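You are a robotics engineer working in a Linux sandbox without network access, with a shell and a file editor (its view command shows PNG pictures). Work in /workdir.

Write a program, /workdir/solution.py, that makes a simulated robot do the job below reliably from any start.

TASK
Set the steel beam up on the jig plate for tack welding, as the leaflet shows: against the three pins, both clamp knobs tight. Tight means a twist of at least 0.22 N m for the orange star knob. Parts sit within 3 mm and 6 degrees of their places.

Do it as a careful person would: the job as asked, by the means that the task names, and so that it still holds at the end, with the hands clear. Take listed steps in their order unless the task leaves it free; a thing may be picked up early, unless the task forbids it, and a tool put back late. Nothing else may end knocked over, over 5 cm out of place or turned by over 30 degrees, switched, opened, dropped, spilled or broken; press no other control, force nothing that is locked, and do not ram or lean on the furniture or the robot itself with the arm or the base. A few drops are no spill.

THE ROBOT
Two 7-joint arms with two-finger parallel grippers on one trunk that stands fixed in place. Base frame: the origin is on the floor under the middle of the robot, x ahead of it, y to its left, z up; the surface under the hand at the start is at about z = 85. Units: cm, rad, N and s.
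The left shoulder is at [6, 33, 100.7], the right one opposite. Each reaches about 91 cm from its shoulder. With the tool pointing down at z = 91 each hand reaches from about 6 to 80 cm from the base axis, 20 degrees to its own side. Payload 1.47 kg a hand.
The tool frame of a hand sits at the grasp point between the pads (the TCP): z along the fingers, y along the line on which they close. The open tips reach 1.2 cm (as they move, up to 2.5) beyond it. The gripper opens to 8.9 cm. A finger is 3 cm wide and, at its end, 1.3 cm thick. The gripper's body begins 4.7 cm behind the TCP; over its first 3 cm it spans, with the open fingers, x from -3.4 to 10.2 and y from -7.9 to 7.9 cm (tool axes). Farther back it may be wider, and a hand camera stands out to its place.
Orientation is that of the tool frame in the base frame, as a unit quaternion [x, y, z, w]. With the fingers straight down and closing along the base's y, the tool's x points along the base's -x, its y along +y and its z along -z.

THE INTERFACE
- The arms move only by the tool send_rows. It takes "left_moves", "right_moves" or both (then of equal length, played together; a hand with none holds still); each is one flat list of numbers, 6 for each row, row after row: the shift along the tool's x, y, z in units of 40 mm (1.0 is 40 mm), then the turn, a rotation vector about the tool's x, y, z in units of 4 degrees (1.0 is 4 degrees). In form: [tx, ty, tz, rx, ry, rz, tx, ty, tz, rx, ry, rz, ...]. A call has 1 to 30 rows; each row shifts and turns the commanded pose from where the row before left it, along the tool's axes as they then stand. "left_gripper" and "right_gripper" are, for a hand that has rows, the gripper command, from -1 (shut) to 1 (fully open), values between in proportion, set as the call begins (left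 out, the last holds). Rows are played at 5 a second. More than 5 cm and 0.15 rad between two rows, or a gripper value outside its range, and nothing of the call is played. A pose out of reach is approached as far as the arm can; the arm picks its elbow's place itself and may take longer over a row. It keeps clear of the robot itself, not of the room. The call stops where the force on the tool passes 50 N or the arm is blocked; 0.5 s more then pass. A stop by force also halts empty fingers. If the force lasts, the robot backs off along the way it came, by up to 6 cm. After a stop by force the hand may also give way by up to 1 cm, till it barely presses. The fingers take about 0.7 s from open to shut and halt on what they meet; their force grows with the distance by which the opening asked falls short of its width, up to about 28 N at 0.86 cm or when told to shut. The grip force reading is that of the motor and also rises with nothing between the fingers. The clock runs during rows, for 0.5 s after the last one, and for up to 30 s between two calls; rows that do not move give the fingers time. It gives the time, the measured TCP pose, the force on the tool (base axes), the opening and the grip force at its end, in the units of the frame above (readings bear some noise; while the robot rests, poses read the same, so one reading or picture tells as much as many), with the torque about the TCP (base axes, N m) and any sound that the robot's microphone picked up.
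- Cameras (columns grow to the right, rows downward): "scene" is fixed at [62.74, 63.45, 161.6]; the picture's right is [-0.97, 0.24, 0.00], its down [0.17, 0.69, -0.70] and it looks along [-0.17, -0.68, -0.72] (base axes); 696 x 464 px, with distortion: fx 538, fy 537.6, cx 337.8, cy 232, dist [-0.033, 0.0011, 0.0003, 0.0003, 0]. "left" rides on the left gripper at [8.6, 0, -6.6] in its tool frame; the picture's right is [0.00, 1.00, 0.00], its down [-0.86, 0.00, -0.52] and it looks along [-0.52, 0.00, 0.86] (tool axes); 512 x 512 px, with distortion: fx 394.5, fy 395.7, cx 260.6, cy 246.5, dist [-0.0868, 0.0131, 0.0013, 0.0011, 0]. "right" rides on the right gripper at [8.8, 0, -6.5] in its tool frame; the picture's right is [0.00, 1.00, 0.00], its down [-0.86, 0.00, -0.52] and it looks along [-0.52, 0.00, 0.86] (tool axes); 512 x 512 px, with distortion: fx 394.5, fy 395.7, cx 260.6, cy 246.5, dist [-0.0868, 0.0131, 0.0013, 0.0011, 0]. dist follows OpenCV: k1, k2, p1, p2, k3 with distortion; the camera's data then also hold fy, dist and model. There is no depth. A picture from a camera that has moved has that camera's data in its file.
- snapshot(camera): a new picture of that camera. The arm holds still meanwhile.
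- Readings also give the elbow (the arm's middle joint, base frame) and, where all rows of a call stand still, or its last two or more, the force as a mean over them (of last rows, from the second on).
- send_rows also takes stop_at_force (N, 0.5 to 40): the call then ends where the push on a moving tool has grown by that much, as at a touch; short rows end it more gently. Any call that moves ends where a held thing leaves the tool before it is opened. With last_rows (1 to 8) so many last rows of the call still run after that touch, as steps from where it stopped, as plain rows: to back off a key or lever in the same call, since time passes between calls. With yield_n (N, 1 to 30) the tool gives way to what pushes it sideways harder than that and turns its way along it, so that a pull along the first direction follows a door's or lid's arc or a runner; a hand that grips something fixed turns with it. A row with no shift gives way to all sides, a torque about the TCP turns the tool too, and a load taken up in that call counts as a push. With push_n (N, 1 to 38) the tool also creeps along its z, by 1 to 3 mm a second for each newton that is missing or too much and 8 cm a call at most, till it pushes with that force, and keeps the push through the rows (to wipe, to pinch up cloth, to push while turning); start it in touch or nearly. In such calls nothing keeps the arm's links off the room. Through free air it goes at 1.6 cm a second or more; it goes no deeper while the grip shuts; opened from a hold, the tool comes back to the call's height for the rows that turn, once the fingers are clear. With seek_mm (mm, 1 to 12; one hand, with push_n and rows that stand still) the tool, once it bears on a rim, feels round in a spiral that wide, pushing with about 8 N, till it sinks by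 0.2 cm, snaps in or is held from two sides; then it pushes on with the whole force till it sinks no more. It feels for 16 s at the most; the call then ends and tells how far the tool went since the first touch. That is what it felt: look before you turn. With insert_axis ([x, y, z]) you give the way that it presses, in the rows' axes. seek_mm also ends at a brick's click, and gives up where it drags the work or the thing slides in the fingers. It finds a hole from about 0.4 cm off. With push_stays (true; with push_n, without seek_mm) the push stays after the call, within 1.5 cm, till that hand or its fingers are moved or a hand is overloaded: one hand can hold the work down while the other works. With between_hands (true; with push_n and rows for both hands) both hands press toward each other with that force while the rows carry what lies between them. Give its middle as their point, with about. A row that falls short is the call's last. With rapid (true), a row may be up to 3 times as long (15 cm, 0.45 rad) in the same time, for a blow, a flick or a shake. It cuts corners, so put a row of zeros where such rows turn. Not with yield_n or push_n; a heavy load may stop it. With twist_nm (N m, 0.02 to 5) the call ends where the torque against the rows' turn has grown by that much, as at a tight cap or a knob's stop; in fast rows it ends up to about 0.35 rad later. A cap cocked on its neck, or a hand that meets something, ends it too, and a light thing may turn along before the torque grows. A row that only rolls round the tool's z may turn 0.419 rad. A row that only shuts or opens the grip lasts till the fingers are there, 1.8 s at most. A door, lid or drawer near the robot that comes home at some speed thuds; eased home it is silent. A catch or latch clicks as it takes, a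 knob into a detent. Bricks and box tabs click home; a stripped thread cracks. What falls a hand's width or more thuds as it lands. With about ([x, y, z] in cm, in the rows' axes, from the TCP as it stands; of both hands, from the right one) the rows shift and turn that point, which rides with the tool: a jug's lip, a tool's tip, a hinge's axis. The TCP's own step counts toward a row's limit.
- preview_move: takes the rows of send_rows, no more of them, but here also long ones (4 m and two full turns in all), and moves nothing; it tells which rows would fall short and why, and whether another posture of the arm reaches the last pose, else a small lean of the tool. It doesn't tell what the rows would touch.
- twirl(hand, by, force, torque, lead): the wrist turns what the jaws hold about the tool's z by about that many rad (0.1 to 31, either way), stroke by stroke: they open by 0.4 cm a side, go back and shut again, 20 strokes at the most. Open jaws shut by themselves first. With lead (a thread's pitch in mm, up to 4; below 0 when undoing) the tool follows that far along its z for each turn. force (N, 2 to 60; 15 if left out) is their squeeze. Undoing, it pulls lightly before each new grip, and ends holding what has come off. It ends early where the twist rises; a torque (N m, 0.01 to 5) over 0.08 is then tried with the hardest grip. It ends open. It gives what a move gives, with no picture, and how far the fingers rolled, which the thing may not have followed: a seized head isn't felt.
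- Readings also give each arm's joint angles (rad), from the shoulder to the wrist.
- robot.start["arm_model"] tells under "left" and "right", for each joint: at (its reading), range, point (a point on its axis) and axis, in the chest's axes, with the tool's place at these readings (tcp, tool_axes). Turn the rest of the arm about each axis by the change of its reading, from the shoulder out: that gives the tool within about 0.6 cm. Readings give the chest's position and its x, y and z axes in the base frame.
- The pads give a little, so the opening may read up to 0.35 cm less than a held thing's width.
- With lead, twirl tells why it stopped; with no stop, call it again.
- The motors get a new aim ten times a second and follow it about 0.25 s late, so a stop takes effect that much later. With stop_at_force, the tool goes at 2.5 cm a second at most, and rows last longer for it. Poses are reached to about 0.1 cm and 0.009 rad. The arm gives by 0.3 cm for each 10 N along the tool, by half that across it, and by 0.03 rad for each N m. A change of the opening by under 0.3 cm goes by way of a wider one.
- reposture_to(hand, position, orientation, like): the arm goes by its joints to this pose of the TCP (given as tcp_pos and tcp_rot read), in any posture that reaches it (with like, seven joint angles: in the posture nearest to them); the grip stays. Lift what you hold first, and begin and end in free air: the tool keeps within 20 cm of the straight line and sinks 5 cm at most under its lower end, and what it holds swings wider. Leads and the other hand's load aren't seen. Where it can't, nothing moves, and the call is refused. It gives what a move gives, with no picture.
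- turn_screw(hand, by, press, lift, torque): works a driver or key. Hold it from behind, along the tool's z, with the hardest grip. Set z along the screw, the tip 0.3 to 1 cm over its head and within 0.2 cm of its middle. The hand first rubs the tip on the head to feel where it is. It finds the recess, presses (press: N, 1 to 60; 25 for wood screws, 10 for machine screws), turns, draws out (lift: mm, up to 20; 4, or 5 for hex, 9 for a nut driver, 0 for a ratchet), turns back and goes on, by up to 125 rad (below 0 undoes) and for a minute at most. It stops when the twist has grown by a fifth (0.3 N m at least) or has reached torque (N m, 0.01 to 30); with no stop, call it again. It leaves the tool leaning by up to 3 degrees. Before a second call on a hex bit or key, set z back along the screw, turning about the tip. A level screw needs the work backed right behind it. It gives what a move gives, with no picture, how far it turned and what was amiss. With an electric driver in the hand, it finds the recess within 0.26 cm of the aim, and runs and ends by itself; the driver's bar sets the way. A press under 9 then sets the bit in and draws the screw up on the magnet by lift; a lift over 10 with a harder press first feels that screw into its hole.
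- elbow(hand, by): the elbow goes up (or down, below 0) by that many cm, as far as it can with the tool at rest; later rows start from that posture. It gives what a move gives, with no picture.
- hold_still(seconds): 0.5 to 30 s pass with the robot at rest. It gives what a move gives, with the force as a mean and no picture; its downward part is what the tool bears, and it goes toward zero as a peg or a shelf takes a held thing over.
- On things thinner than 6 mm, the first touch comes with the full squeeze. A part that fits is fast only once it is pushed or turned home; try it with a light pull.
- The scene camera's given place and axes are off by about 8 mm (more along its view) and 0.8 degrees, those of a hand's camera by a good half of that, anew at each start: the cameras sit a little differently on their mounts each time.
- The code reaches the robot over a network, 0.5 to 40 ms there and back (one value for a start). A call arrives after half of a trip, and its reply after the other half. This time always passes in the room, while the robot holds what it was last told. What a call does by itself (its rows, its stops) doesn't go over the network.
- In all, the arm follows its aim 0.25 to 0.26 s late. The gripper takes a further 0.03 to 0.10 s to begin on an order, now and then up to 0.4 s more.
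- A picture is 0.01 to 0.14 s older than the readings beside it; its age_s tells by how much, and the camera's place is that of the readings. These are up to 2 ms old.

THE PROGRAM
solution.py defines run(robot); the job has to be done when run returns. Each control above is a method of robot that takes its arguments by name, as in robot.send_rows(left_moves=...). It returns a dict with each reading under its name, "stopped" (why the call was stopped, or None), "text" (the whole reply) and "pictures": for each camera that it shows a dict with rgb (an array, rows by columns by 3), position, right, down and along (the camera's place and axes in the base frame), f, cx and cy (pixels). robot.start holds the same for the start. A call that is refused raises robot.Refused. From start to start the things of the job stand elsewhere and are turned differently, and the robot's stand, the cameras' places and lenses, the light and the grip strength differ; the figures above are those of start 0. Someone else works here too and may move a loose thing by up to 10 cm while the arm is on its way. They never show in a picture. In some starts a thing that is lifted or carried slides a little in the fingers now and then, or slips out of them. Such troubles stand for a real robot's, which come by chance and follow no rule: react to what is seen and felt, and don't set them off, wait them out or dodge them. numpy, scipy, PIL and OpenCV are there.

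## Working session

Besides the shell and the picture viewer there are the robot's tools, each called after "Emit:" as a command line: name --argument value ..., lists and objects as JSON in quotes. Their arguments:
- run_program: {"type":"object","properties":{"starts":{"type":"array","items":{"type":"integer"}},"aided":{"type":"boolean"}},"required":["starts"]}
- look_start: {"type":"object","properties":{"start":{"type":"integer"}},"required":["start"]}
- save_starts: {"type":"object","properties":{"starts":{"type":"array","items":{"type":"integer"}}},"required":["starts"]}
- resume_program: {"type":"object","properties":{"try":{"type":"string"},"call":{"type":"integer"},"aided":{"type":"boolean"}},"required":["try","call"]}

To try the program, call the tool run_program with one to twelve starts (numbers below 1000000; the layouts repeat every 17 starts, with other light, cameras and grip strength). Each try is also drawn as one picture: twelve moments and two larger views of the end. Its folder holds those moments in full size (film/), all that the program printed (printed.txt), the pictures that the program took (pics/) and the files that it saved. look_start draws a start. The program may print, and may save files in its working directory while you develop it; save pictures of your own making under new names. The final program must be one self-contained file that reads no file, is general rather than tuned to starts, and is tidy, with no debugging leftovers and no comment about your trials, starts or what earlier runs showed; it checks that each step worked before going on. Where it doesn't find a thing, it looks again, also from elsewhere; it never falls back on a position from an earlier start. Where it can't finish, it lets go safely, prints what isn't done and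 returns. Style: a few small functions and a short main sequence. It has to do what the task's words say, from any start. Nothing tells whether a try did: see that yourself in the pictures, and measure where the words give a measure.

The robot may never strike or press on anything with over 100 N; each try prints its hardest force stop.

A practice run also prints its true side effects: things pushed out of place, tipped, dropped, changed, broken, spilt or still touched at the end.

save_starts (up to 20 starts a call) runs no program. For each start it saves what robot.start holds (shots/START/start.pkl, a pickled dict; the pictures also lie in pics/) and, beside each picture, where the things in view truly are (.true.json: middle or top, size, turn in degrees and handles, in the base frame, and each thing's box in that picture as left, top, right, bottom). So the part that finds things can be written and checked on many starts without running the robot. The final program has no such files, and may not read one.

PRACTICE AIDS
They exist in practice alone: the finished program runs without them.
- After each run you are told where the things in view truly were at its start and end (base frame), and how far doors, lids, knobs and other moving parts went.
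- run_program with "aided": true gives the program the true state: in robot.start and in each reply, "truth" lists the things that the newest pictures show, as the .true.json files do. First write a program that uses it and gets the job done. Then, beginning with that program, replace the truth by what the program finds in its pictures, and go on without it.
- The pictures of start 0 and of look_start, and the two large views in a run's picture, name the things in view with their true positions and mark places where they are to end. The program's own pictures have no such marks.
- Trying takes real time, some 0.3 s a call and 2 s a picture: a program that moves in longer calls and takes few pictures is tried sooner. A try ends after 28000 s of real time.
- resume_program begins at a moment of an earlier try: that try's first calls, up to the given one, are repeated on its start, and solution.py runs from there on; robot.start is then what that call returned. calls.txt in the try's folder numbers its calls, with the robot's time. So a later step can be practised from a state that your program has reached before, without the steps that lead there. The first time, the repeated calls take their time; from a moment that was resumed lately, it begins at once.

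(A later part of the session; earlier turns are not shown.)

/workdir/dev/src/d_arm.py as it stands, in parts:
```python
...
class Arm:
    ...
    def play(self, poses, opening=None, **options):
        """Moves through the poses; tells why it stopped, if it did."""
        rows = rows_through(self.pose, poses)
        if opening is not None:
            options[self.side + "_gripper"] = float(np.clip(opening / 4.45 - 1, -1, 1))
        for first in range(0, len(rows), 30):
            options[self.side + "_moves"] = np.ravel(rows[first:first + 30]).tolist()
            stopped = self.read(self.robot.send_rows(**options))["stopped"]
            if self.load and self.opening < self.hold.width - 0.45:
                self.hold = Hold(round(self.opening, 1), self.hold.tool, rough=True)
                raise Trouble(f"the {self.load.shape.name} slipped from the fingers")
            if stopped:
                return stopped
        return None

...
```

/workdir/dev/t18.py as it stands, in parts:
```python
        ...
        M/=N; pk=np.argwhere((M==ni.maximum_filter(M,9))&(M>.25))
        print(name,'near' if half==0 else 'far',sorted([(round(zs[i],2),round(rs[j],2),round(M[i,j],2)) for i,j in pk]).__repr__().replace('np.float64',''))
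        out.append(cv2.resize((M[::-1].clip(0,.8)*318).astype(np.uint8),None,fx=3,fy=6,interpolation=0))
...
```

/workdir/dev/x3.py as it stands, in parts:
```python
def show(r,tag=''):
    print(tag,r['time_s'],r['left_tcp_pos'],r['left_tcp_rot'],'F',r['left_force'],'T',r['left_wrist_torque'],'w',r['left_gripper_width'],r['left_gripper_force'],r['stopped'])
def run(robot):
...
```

```bash
cd /workdir/dev; f=../runs/019_start26/log.txt;  sed -n '/call 494/,/PRINT/p' $f | grep -v '^travel\|^follow\|snapshot\|^stroke' | sed 's/send_rows //; s/^ *//; s/\(\.[0-9][0-9]\)[0-9][0-9]*/\1/g; s/left_gripper/g/; s/np.float64//; s/ J\[[^]]*\]//' | cut -c1-150 | sed -n '17,70p' | grep -v 'n2 '; sed -n '/call 254/,/PRINT/p' $f | grep -v '^travel\|^follow\|snapshot\|^stroke' | sed 's/send_rows //; s/^ *//; s/\(\.[0-9][0-9]\)[0-9][0-9]*/\1/g; s/left_gripper/g/; s/np.float64//; s/ J\[[^]]*\]//' | cut -c1-200 | tail -12
```

```text
#507 t1194.0 n8 {'stop_at_force': 7} p[75.38, 13.48, 93.96] F[1.0, 0.6, 0.8] T[0.02, -0.01, 0.03] w3.36 e117 stopped in row 6 (left hand): touch
lower [-0.06 -0.08  0.72] [1.  0.6 0.8] True
#508 t1198.3 n18 {'twist_nm': 0.12} p[75.7, 14.55, 93.92] F[3.5, -3.0, -0.7] T[0.0, -0.14, 0.05] w3.36 e116 
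#509 t1199.7 n1 {'g': 0.02} p[75.7, 14.54, 93.91] F[-0.1, -1.2, -0.6] T[0.02, 0.0, 0.01] w4.60 e116 
#510 t1203.8 n18 {} p[75.38, 13.74, 93.91] F[0.3, -0.4, 0.1] T[0.01, 0.01, -0.01] w4.60 e117 
#511 t1204.9 n1 {'g': -1.0} p[75.49, 13.56, 93.94] F[5.3, -2.3, -0.7] T[0.01, 0.0, -0.02] w3.37 e117 
#512 t1209.0 n18 {'twist_nm': 0.12} p[75.7, 14.4, 93.9] F[10.2, -6.0, -1.0] T[0.02, 0.04, 0.05] w3.37 e116 
#513 t1210.4 n1 {'g': 0.02} p[75.7, 14.39, 93.9] F[1.1, 0.0, 0.1] T[0.0, 0.0, 0.03] w4.61 e116 
#514 t1214.7 n18 {} p[75.12, 13.77, 93.81] F[0.0, -0.1, -0.7] T[0.03, 0.0, 0.03] w4.61 e117 
#515 t1215.8 n1 {'g': -1.0} p[75.29, 13.4, 93.88] F[10.6, -4.5, 0.2] T[0.0, -0.09, -0.07] w3.37 e117 
#516 t1219.9 n18 {'twist_nm': 0.12} p[75.65, 14.66, 93.85] F[1.7, -6.0, -0.5] T[0.05, -0.23, 0.03] w3.37 e116 
#517 t1221.2 n1 {'g': 0.02} p[75.66, 14.65, 93.87] F[-0.5, -0.5, 0.5] T[-0.02, -0.03, 0.0] w4.50 e116 
#518 t1225.4 n18 {} p[75.3, 14.17, 93.74] F[0.5, 0.2, -0.6] T[-0.01, -0.01, -0.02] w4.50 e117 
#519 t1226.8 n1 {'g': -1.0} p[75.48, 13.57, 93.85] F[7.0, -5.6, -0.1] T[-0.13, -0.16, 0.0] w3.33 e117 
#520 t1231.0 n18 {'twist_nm': 0.12} p[75.71, 14.41, 93.8] F[16.8, -11.5, -0.3] T[-0.21, -0.28, 0.06] w3.33 e116 
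#521 t1232.7 n1 {'g': 0.02} p[75.71, 14.4, 93.79] F[1.0, -0.1, 0.0] T[-0.02, 0.01, 0.02] w4.56 e116 
#522 t1236.8 n18 {} p[75.18, 14.19, 93.76] F[0.6, -4.2, -0.2] T[-0.07, 0.0, -0.08] w4.64 e117 
#523 t1238.0 n1 {'g': -1.0} p[75.57, 13.64, 93.89] F[15.1, -10.6, 0.1] T[-0.32, -0.37, -0.06] w3.22 e117 
#524 t1242.1 n18 {'twist_nm': 0.12} p[75.74, 14.3, 93.81] F[18.9, -14.0, 0.3] T[-0.23, -0.28, 0.1] w3.22 e116 
#525 t1243.9 n1 {'g': 0.02} p[75.76, 14.33, 93.8] F[0.1, -0.6, 0.3] T[-0.05, -0.01, -0.01] w4.52 e116 
#526 t1248.0 n18 {} p[74.83, 13.87, 93.73] F[0.6, -4.9, 0.2] T[-0.14, -0.03, -0.1] w4.63 e118 
#527 t1249.1 n1 {'g': -1.0} p[75.24, 13.36, 93.82] F[17.6, -13.6, 0.0] T[-0.23, -0.32, -0.17] w3.23 e117 
#528 t1253.7 n18 {'twist_nm': 0.12} p[75.64, 14.72, 93.78] F[-0.8, -3.7, 0.5] T[-0.07, -0.05, 0.02] w3.23 e116 stopped in row 18 (left hand): the torq
#529 t1254.6 n1 {'g': 0.02} p[75.58, 14.85, 93.75] F[-0.3, 0.3, -0.1] T[-0.01, 0.03, 0.03] w4.53 e116 
#530 t1258.7 n18 {} p[75.34, 13.45, 93.84] F[0.1, 0.7, -0.6] T[-0.02, 0.02, -0.01] w4.53 e117 
#531 t1259.8 n1 {'g': -1.0} p[75.32, 13.4, 93.81] F[-0.2, -0.8, -0.4] T[0.01, 0.05, -0.01] w3.26 e117 
#532 t1266.4 n30 {'twist_nm': (0.35)} p[75.12, 14.1, 93.76] F[0.9, -3.8, -0.5] T[-0.01, 0.01, -0.01] w3.26 e123 
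#533 t1272.9 n30 {'twist_nm': (0.35)} p[75.63, 14.62, 93.75] F[-1.8, -3.4, 0.9] T[-0.14, 0.0, 0.02] w3.26 e117 
#535 t1275.2 n1 {'g': 0.02} p[75.66, 14.64, 93.75] F[0.0, 0.2, 0.0] T[0.01, 0.02, -0.01] w4.52 e116 
#536 t1279.3 n18 {} p[75.48, 13.79, 93.67] F[0.7, 0.7, -0.6] T[0.03, -0.02, -0.02] w4.52 e117 
#537 t1280.8 n1 {'g': -1.0} p[75.57, 13.67, 93.72] F[9.4, -3.1, 0.0] T[0.05, 0.12, 0.0] w3.24 e117 
#538 t1287.3 n30 {'twist_nm': (0.36)} p[75.51, 14.01, 93.7] F[9.0, -6.0, -0.6] T[-0.17, -0.24, 0.02] w3.24 e122 
#539 t1293.9 n30 {'twist_nm': (0.36)} p[75.76, 14.24, 93.67] F[3.5, -6.8, -0.8] T[-0.16, -0.16, 0.0] w3.24 e117 
#541 t1296.1 n1 {'g': 0.02} p[75.77, 14.25, 93.67] F[0.6, -0.8, 0.6] T[0.02, -0.02, 0.0] w4.51 e116 
#542 t1300.2 n18 {} p[75.19, 13.93, 93.58] F[0.7, 0.2, 0.6] T[0.02, 0.03, -0.03] w4.51 e117 
#543 t1301.4 n1 {'g': -1.0} p[75.37, 13.48, 93.67] F[5.7, -5.3, -1.0] T[-0.07, -0.17, -0.08] w3.27 e117 
#544 t1308.1 n30 {'twist_nm': (0.27)} p[75.21, 14.08, 93.65] F[5.4, -5.0, 0.0] T[-0.22, 0.03, 0.02] w3.27 e123 
#545 t1314.6 n30 {'twist_nm': (0.27)} p[75.66, 14.56, 93.63] F[2.8, -5.4, -0.3] T[0.03, -0.23, 0.07] w3.27 e117 
#547 t1316.8 n1 {'g': 0.02} p[75.7, 14.57, 93.64] F[0.1, 0.2, 0.6] T[-0.03, 0.02, -0.03] w4.54 e116 
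#548 t1321.1 n18 {} p[75.22, 13.95, 93.55] F[-0.3, 0.4, -1.0] T[-0.03, 0.01, 0.02] w4.54 e117 
#549 t1322.2 n1 {'g': -1.0} p[75.44, 13.52, 93.64] F[9.9, -5.7, -0.6] T[-0.21, -0.14, -0.08] w3.22 e117 
#550 t1328.8 n30 {'twist_nm': (0.27)} p[75.31, 14.04, 93.62] F[9.5, -4.0, 0.7] T[-0.19, -0.1, 0.03] w3.22 e122 
#551 t1335.3 n30 {'twist_nm': (0.27)} p[75.68, 14.43, 93.6] F[7.9, -6.5, 0.3] T[-0.17, -0.3, 0.07] w3.22 e117 
#553 t1337.6 n1 {'g': 0.02} p[75.71, 14.43, 93.6] F[-0.2, -0.1, 0.3] T[0.01, 0.03, 0.0] w4.50 e116 
#554 t1341.7 n18 {} p[75.13, 14.06, 93.55] F[0.7, -1.2, 0.8] T[-0.03, -0.04, 0.0] w4.55 e117 
#555 t1342.8 n1 {'g': -1.0} p[75.39, 13.53, 93.65] F[12.9, -7.7, 0.4] T[-0.11, -0.19, -0.14] w3.23 e117 
#556 t1349.4 n30 {'twist_nm': (0.21)} p[75.25, 14.06, 93.63] F[14.0, -8.4, -0.8] T[-0.17, -0.04, 0.0] w3.23 e122 
#557 t1355.9 n30 {'twist_nm': (0.21)} p[75.65, 14.49, 93.61] F[11.8, -8.4, 0.6] T[-0.26, -0.36, 0.06] w3.23 e117 
#559 t1358.2 n1 {'g': 0.02} p[75.68, 14.51, 93.6] F[0.2, 0.5, 0.2] T[0.01, 0.01, 0.03] w4.51 e116 
#263 t500.7 n1 {'stop_at_force': 7} p[75.58, 13.63, 94.84] F[-0.7, -0.4, 0.4] T[0.0, 0.04, 0.02] w3.35 e115 
#264 t501.4 n1 {'stop_at_force': 7} p[75.51, 13.67, 94.41] F[0.6, 0.0, -0.3] T[-0.01, -0.02, -0.03] w3.35 e115 
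lined up [-0.02  0.03  0.45] [-0.32  0.29  0.34] False
#265 t502.6 n9 {'stop_at_force': 7} p[75.47, 13.53, 93.96] F[0.1, -1.8, -3.6] T[-0.12, -0.09, 0.05] w3.35 e115 stopped in row 3 (left hand): touch
lower [-0.06 -0.14  0.69] [ 0.1 -1.8 -3.6] True
#266 t506.9 n18 {'twist_nm': 0.12} p[75.56, 14.81, 94.19] F[-0.2, 0.4, 1.9] T[0.03, 0.0, -0.01] w3.42 e115 
#267 t507.9 n1 {'g': 0.02} p[75.58, 14.72, 94.07] F[0.2, -0.3, -0.2] T[-0.01, 0.02, -0.03] w4.50 e116 
#268 t512.0 n18 {} p[75.45, 13.46, 93.9] F[1.4, -0.4, 0.7] T[-0.02, -0.03, -0.01] w4.50 e115 
#269 t513.1 n1 {'g': -1.0} p[75.44, 13.45, 93.91] F[-0.8, -0.2, 0.4] T[-0.01, 0.03, -0.02] w0.00 e115 
#270 t514.0 n1 {'g': -0.73} p[75.44, 13.45, 93.91] F[0.3, -0.3, -0.2] T[-0.02, -0.04, 0.02] w1.23 e115 
#271 t515.4 n4 {} p[75.39, 13.55, 97.62] F[0.5, -0.5, -0.2] T[0.01, 0.0, -0.01] w1.23 e115 
PRINT Trying again: the star knob slipped from the fingers.
```

```bash
cd /workdir/dev; ls -la . src; wc -l src/*; cat src/a_*.py src/b_*.py
```

```text
.:
total 1444
drwxr-xr-x 5 agent agent    4096 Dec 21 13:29 .
drwxr-xr-x 7 agent agent    4096 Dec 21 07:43 ..
-rw-r--r-- 1 agent agent    2661 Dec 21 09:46 base.py
-rw-r--r-- 1 agent agent    1124 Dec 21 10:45 build.py
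-rw-r--r-- 1 agent agent    2421 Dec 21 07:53 cal0.py
-rw-r--r-- 1 agent agent     256 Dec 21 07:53 cal15.npy
-rw-r--r-- 1 agent agent     256 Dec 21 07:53 cal15b.npy
-rw-r--r-- 1 agent agent    4194 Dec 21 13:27 devtail.py
-rw-r--r-- 1 agent agent 1215516 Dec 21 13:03 drops.pkl
-rw-r--r-- 1 agent agent    3327 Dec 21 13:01 drops.py
-rw-r--r-- 1 agent agent    6779 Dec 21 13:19 e1.py
-rw-r--r-- 1 agent agent   26351 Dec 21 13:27 e2.py
-rw-r--r-- 1 agent agent    2569 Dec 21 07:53 geo.py
-rwxr-xr-x 1 agent agent     375 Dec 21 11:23 lg
-rw-r--r-- 1 agent agent    1024 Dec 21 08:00 m1.py
-rw-r--r-- 1 agent agent     470 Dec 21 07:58 m2.py
-rw-r--r-- 1 agent agent    1030 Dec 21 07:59 m3.py
-rw-r--r-- 1 agent agent    1270 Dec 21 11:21 ov.py
-rw-r--r-- 1 agent agent     518 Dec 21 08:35 sheet.py
drwxr-xr-x 2 agent agent    4096 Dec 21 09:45 src
drwxr-xr-x 2 agent agent    4096 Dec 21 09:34 src_v1
drwxr-xr-x 2 agent agent    4096 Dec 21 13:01 src_v2
-rw-r--r-- 1 agent agent     476 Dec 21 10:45 sub.py
-rw-r--r-- 1 agent agent    1070 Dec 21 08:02 t1.py
-rw-r--r-- 1 agent agent    1819 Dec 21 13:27 t10.py
-rw-r--r-- 1 agent agent    1203 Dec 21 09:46 t11.py
-rw-r--r-- 1 agent agent    1607 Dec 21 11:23 t12.py
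-rw-r--r-- 1 agent agent     580 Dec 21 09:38 t13.py
-rw-r--r-- 1 agent agent     527 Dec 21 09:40 t14.py
-rw-r--r-- 1 agent agent    1035 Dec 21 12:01 t15.py
-rw-r--r-- 1 agent agent     474 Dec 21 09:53 t16.py
-rw-r--r-- 1 agent agent    1383 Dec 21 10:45 t17.py
-rw-r--r-- 1 agent agent    1616 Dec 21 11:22 t18.py
-rw-r--r-- 1 agent agent     685 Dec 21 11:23 t19.py
-rw-r--r-- 1 agent agent    1044 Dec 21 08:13 t2.py
-rw-r--r-- 1 agent agent     598 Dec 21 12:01 t20.py
-rw-r--r-- 1 agent agent    1083 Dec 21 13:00 t21.py
-rw-r--r-- 1 agent agent     869 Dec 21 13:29 t22.py
-rw-r--r-- 1 agent agent     455 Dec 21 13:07 t23.py
-rw-r--r-- 1 agent agent     584 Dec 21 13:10 t24.py
-rw-r--r-- 1 agent agent     391 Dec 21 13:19 t25.py
-rw-r--r-- 1 agent agent     790 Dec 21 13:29 t26.py
-rw-r--r-- 1 agent agent    1583 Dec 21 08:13 t3.py
-rw-r--r-- 1 agent agent     752 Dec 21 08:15 t4.py
-rw-r--r-- 1 agent agent    1374 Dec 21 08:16 t5.py
-rw-r--r-- 1 agent agent    1660 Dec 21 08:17 t6.py
-rw-r--r-- 1 agent agent     572 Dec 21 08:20 t7.py
-rw-r--r-- 1 agent agent     695 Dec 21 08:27 t8.py
-rw-r--r-- 1 agent agent    1682 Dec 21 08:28 t9.py
-rw-r--r-- 1 agent agent    3012 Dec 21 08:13 w15.pkl
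-rw-r--r-- 1 agent agent     860 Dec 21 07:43 x1.py
-rw-r--r-- 1 agent agent    1162 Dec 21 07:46 x2.py
-rw-r--r-- 1 agent agent    1283 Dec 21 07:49 x3.py
-rw-r--r-- 1 agent agent    1818 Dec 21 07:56 x4.py
-rw-r--r-- 1 agent agent    2920 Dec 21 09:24 x5.py
-rw-r--r-- 1 agent agent    2562 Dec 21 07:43 xlib.py

src:
total 116
drwxr-xr-x 2 agent agent  4096 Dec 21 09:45 .
drwxr-xr-x 5 agent agent  4096 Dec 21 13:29 ..
-rw-r--r-- 1 agent agent  3237 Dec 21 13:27 a_geometry.py
-rw-r--r-- 1 agent agent 10603 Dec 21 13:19 b_shapes.py
-rw-r--r-- 1 agent agent 13393 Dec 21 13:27 c_vision.py
-rw-r--r-- 1 agent agent  7097 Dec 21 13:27 d_arm.py
-rw-r--r-- 1 agent agent 18478 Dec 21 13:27 e_bench.py
-rw-r--r-- 1 agent agent 14557 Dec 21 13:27 f_grasps.py
-rw-r--r-- 1 agent agent  7816 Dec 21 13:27 g_handling.py
-rw-r--r-- 1 agent agent  4950 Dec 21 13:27 h_plate.py
-rw-r--r-- 1 agent agent 12977 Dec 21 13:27 i_job.py
  111 src/a_geometry.py
  227 src/b_shapes.py
  250 src/c_vision.py
  162 src/d_arm.py
  361 src/e_bench.py
  256 src/f_grasps.py
  166 src/g_handling.py
   94 src/h_plate.py
  297 src/i_job.py
 1924 total
"""Sets a steel beam up on a jig plate and clamps it, in the order of the leaflet.

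Every part is known by its shape. The hand camera is calibrated on the plate's rings, parts are
found by fitting their edges to pictures, and each part is carried, felt into its place and checked.
Lengths are in cm; a pose is a 4 x 4 matrix in the base frame.
"""
import collections
import contextlib
import functools
import itertools
from dataclasses import dataclass

import cv2
import numpy as np
from numpy.linalg import inv, norm
from scipy.spatial import ConvexHull
from scipy.spatial.transform import Rotation


class Trouble(Exception):
    """A step did not work out."""


# ---------------------------------------------------------------- geometry

UP = np.array([0.0, 0.0, 1.0])


def shift(x=0.0, y=0.0, z=0.0):
    pose = np.eye(4)
    pose[:3, 3] = x, y, z
    return pose


def twist(step):
    """The pose given by a shift and a rotation vector."""
    pose = shift(*step[:3])
    pose[:3, :3] = cv2.Rodrigues(np.array(step[3:], float))[0]
    return pose


def turn(x=0.0, y=0.0, z=0.0):
    """A rotation vector in degrees, as a pose."""
    return twist([0, 0, 0, *np.radians([x, y, z])])


def about(point, motion):
    return shift(*point) @ motion @ shift(*-np.asarray(point))


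def carry(pose, points):
    """Some points, moved by a pose (or by each of many)."""
    return np.asarray(points, float) @ pose[..., :3, :3].swapaxes(-1, -2) + (pose[:3, 3] if pose.ndim == 2 else pose[:, None, :3, 3])


def unit(v):
    return v / (norm(v, axis=-1, keepdims=True) + 1e-12)


def rotvec(pose):
    return Rotation.from_matrix(pose[:3, :3]).as_rotvec()


def heading(pose):
    return np.degrees(np.arctan2(pose[1, 0], pose[0, 0]))


def angle(a, b):
    return np.degrees(np.arccos(np.clip(unit(a) @ unit(b), -1, 1)))


def grid(*axes):
    return np.array(list(itertools.product(*axes)), float)


def circle(radius, z, x=0.0, y=0.0, sides=24):
    a = np.linspace(0, 2 * np.pi, sides, endpoint=False)
    return np.c_[x + radius * np.cos(a), y + radius * np.sin(a), np.full(sides, z)]


def rectangle(xs, ys, z):
    return grid(xs, ys, [z])[[0, 1, 3, 2]]


def barrel(radius, z0, z1, x=0.0, y=0.0):
    return np.vstack([circle(radius, z, x, y, 10) for z in (z0, z1)])


def faces(corners):
    """The planes that bound the convex hull of some points, always twelve of them."""
    planes = np.unique(ConvexHull(corners).equations.round(5), axis=0)
    return np.resize(planes, (12, 4))


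def depth_outside(points, solids):
    """How far each point is outside the nearest solid (below 0: inside)."""
    heights = np.c_[points, np.ones(len(points))] @ solids.reshape(-1, 4).T
    return heights.reshape(len(points), -1, 12).max(2).min(1)


def hidden(points, eye, solids):
    """Which points a solid hides from the eye."""
    planes = solids.reshape(-1, 4)
    here = (points @ planes[:, :3].T + planes[:, 3] + 0.03).reshape(len(points), -1, 12)
    there = (planes[:, :3] @ eye + planes[:, 3] + 0.03).reshape(-1, 12)
    crossing = here / (here - there + 1e-9)
    enter = np.where(here >= there, crossing, 0).max(2).clip(0)
    leave = np.where(here < there, crossing, 1).min(2).clip(max=1)
    return (leave > enter).any(1)


# ---------------------------------------------------------------- the things, by their shapes

def edge_points(loops, spacing=0.3):
    """Points along closed outlines, and the direction of the outline at each."""
    points, tangents = [], []
    for loop in loops:
        sides = [loop] if len(loop) == 2 else zip(loop, np.roll(loop, -1, axis=0))
        for a, b in sides:
            count = max(1, round(norm(b - a) / spacing))
            points += [a + (b - a) * (i + 0.5) / count for i in range(count)]
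            tangents += [unit(b - a)] * count
    return np.array(points), np.array(tangents)


def prism(outline, through):
    """The edges of an outline drawn out along a vector."""
    outline = np.array(outline, float)
    return [outline, outline + through] + [np.array([p, p + through]) for p in outline]


class Shape:
    """Convex blocks, visible edges and round sides (radius, bottom, top) of a kind of thing."""

    def __init__(self, name, blocks, edges, rounds=(), folds=1, flips=False, spacing=0.3):
        self.name, self.blocks, self.rounds, self.folds = name, blocks, rounds, folds
        self.corners = np.vstack(blocks)
        self.solids = np.array([faces(b) for b in blocks])
        self.points, self.tangents = edge_points(edges, spacing)
        self.centre = (self.corners.min(0) + self.corners.max(0)) / 2
        self.cloud = np.vstack([self.corners, self.points])
        self.radius = norm(self.corners - self.centre, axis=1).max()
        self.symmetries = np.array([turn(z=yaw) @ about(self.centre, turn(x=flip))
                                    for flip in (0, 180)[:1 + flips] for yaw in range(0, 360, 360 // (folds or 24))])

    def outline(self, eye):
        """Edge points and their directions, with the round sides as they look from the eye."""
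        points, tangents = [self.points], [self.tangents]
        for radius, z0, z1 in self.rounds:
            spread = np.arccos(min(1.0, radius / (norm(eye[:2]) + 1e-9)))
            for a in np.arctan2(eye[1], eye[0]) + np.array([-spread, spread]):
                side = grid([radius * np.cos(a)], [radius * np.sin(a)], np.arange(z0 + 0.15, z1, 0.25))
                points.append(side)
                tangents.append(np.tile(UP, (len(side), 1)))
        return np.vstack(points), np.vstack(tangents)


PIN_HOLES = [(-5, 7.5), (5, 7.5), (-10, 2.5)]
POST_HOLES = [(-5, -7.5), (5, -7.5)]
STUDS = [(-5, -2.5), (5, -2.5)]
STUD_TOP = 3.7
PLATE_THICKNESS, BOARD_THICKNESS = 1.9, 2.0
HALF_BEAM = 8.68
NOTCH = 7.35


def box_edges(xs, ys, zs):
    return prism(rectangle(xs, ys, zs[0]), (zs[1] - zs[0]) * UP)


def plate_shapes():
    """The plate with the edges by which it is found, and the same with all its edges."""
    body = (-12.5, 12.5), (-10, 10), (0, -PLATE_THICKNESS)
    studs = [barrel(r, 0, top, *at) for at in STUDS for r, top in ((0.42, STUD_TOP), (0.75, 0.5))]
    rings = [circle(r, 0, *at) for at in PIN_HOLES + POST_HOLES for r in (0.91, 1.65)]
    holes = [circle(0.8, 0, *at) for at in grid(range(-10, 11, 5), (-7.5, -2.5, 2.5, 7.5))]
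    return (Shape("jig plate", [grid(*body)] + studs, rings + box_edges(*body)[:1], spacing=1.0),
            Shape("jig plate", [grid(*body)] + studs, box_edges(*body) + holes))


def board_shapes():
    """The board with the edges by which it is found, and the same with all its edges."""
    boxes = [((-16, 16), (-14.5, 14.5), (0, -BOARD_THICKNESS))]
    boxes += [((x - 0.4, x + 0.4), ys, (0, 0.9)) for x in (-12.6, 0.55) for ys in ((8.1, 12.9), (-2.2, -0.2))]
    boxes += [((x - 0.9, x + 0.9), (-4.5, -3.6), (0, 1.4)) for x in (7.5, 12.5)]
    blocks, edges = [grid(*box) for box in boxes], [edge for box in boxes for edge in box_edges(*box)]
    slots = [rectangle((-15, 3), (3.3, 4.1), 0)] + [rectangle((x - 0.4, x + 0.4), (7.1, 12.9), 0) for x in (7.5, 12.5)]
    return Shape("parts board", blocks, edges[:1], folds=2, spacing=0.6), Shape("parts board", blocks, edges + slots)


def turned_shape(name, *steps):
    """Round steps on a shank with a tapered end."""
    rounds = [(0.77, -1.2, 0), *steps]
    rims = [circle(r, z) for r, z0, z1 in rounds for z in (z0, z1)] + [circle(0.6, -1.4)]
    return Shape(name, [barrel(*r) for r in ((0.77, -1.4, 0), *steps)], rims, rounds, folds=0)


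def flange_shape(name, half_width, slot_at):
    xs, ys = (-HALF_BEAM, HALF_BEAM), (-half_width, half_width)
    slots = [rectangle((x - 1.28, x + 1.28), (-0.39, 0.39), z) for x in (-slot_at, slot_at) for z in (0, 0.6)]
    return Shape(name, [grid(xs, ys, (0, 0.6))], box_edges(xs, ys, (0, 0.6)) + slots, folds=2, flips=True)


def web_shape():
    half = [(2.3, 0), (2.3, -0.5), (4.7, -0.5), (4.7, 0), (HALF_BEAM, 0), (HALF_BEAM, 4.5), (7.75, 4.5),
            (7.7, 2.3), (7.0, 2.3), (6.95, 4.5), (3.4, 4.5), (3.4, 4.95), (1.0, 4.95), (1.0, 4.5)]
    outline = [(x, -0.3, z) for x, z in half + [(-x, z) for x, z in half[::-1]]]
    blocks = [((-HALF_BEAM, HALF_BEAM), (0, 2.3)), ((-6.95, 6.95), (2.3, 4.5))]
    for s in (-1, 1):
        blocks += [((7.7 * s, HALF_BEAM * s), (2.3, 4.5)), ((s, 3.4 * s), (4.5, 4.95)), ((2.3 * s, 4.7 * s), (-0.5, 0))]
    return Shape("web", [grid(xs, (-0.3, 0.3), zs) for xs, zs in blocks], prism(outline, [0, 0.6, 0]), folds=2)


def gusset_shape():
    half = [(0.35, 2.3), (0.35, 0), (2.7, 0), (2.7, 0.3), (1.3, 4.4)]
    outline = np.array([(-0.3, y, z) for y, z in half + [(-y, z) for y, z in half[::-1]]])
    return Shape("gusset", [np.vstack([outline, outline + [0.6, 0, 0]])], prism(outline, [0.6, 0, 0]),
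                 folds=2, spacing=0.2)


def strap_shape():
    outline = [(-1.08, y, z) for y, z in [(-6.2, 0), (3.35, 0), (3.35, -1.4), (4.25, -1.4), (4.25, 1), (-6.2, 1)]]
    holes = [circle(0.48, z, 0, y, 16) for y in (0, -5) for z in (0, 1)]
    blocks = [grid((-1.08, 1.08), (-6.2, 4.25), (0, 1)), grid((-1.08, 1.08), (3.35, 4.25), (-1.4, 0))]
    return Shape("clamp strap", blocks, prism(outline, [2.16, 0, 0]) + holes)


def knob_shape():
    a = np.radians(np.arange(0, 360, 7.5))
    off = (a + np.pi / 6) % (np.pi / 3) - np.pi / 6
    rims = [circle(0.88, 0)]
    for lobe, z in ((0.67, 2.58), (0.7, 1.25)):
        radius = 1.03 * np.cos(off) + np.sqrt(lobe ** 2 - (1.03 * np.sin(off)) ** 2)
        rims.append(np.c_[radius * np.cos(a), radius * np.sin(a), np.full(len(a), z)])
    blocks = [barrel(0.88, 0, 1.25), np.vstack([circle(1.7, z, sides=6) for z in (1.25, 2.6)])]
    return Shape("star knob", blocks, rims, [(0.88, 0, 1.25)], folds=6)


def slab_shape(name, corners):
    return Shape(name, [corners], [corners], spacing=5.0)


PLATE, WHOLE_PLATE = plate_shapes()
BOARD, WHOLE_BOARD = board_shapes()
PIN = turned_shape("locating pin", (1.21, 0.02, 2.98))
POST = turned_shape("heel post", (1.13, 0.04, 2.0), (0.37, 2.0, 2.75))
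WIDE, NARROW = flange_shape("wide flange", 2.8, 3.5), flange_shape("narrow flange", 1.39, 2.2)
WEB, GUSSET, STRAP, KNOB = web_shape(), gusset_shape(), strap_shape(), knob_shape()


@dataclass(eq=False)
class Thing:
    shape: Shape
    pose: np.ndarray
    step: object = None  # the step by which it was set into the jig

    @property
    def solids(self):
        return self.shape.solids @ inv(self.pose)

    @property
    def corners(self):
        return carry(self.pose, self.shape.corners)

    @property
    def cloud(self):
        return carry(self.pose, self.shape.cloud)

    @property
    def centre(self):
        return carry(self.pose, self.shape.centre)


def tip_depth(opening):
    """How far the fingertips reach beyond the TCP."""
    return np.sqrt(5.9 ** 2 - (opening / 2 - 0.8) ** 2) - 3.41


def finger_blocks(opening):
    """Pads and linkages in the tool frame, each as its eight corners."""
    inner, tip = opening / 2, tip_depth(opening)
    blocks = []
    for side in (-1, 1):
        pad = grid((-1.55, 1.55), (inner, inner + 1.35), (tip - 4.3, tip))
        link = np.vstack([rectangle((-1.7, 1.7), (inner + 0.1, inner + 1.7), tip - 3.6),
                          rectangle((-1.7, 1.7), (min(inner + 0.6, 2.0), max(inner + 3.6, 5.6)), tip - 7.2)])
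        blocks += [pad * [1, side, 1], link * [1, side, 1]]
    return blocks


@functools.cache
def hand_shape(opening):
    """Fingers, palm, camera and wrist in the tool frame."""
    blocks = finger_blocks(opening) + [grid((-3.4, 3.4), (-7.9, 7.9), (-12, -4.7)),
                                       grid((3, 11.3), (-3.5, 3.5), (-11, -4.7)),
                                       grid((-5.6, 5.6), (-5.6, 5.6), (-30, -8))]
    lines = [np.array(pair) for block in blocks for pair in itertools.combinations(block, 2)]
    return Shape("hand", blocks, lines, spacing=1.2)


def gap(one, other):
    """About how far two things are apart (below 0: they overlap)."""
    return min(depth_outside(a.cloud, b.solids).min() for a, b in ((one, other), (other, one)))


def mismatch(shape, pose, other):
    """How far the farthest corner of a shape moves from one pose to another, whichever way round it is taken."""
    change = inv(pose) @ other @ shape.symmetries - np.eye(4)
    return norm(change[:, :3, :3] @ shape.corners.T + change[:, :3, 3:], axis=1).max(1).min()


class Relief:
    """How high some things stand, as a map of the room before the robot."""
    CELL, CORNER, SIZE = 0.2, np.array([0, -70]), np.array([600, 750])

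    def __init__(self, things):
        self.maps = {0: np.zeros(self.SIZE[::-1], np.float32)}
        for thing in things:
            for block, planes in zip(thing.shape.blocks, thing.solids):
                self.add(carry(thing.pose, block), planes[planes[:, 2] > 0.05])

    def cells(self, points):
        return np.rint((points[..., :2] - self.CORNER) / self.CELL).astype(np.int32)

    def add(self, corners, roofs):
        covered = cv2.fillConvexPoly(np.zeros(self.SIZE[::-1], np.uint8), cv2.convexHull(self.cells(corners)), 1)
        rows, columns = np.nonzero(covered)
        places = np.c_[columns, rows] * self.CELL + self.CORNER
        tops = (-(places @ roofs[:, :2].T + roofs[:, 3]) / roofs[:, 2]).min(1).clip(max=corners[:, 2].max())
        self.maps[0][rows, columns] = np.maximum(self.maps[0][rows, columns], tops)

    def depths(self, points, margin=0):
        """How far each point is below the highest thing within a margin round it."""
        if margin not in self.maps:
            disc = cv2.getStructuringElement(cv2.MORPH_ELLIPSE, (2 * round(margin / self.CELL) + 1,) * 2)
            self.maps[margin] = cv2.dilate(self.maps[0], disc)
        cells = self.cells(points).clip(0, self.SIZE - 1)
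        return self.maps[margin][cells[..., 1], cells[..., 0]] - points[..., 2]
```

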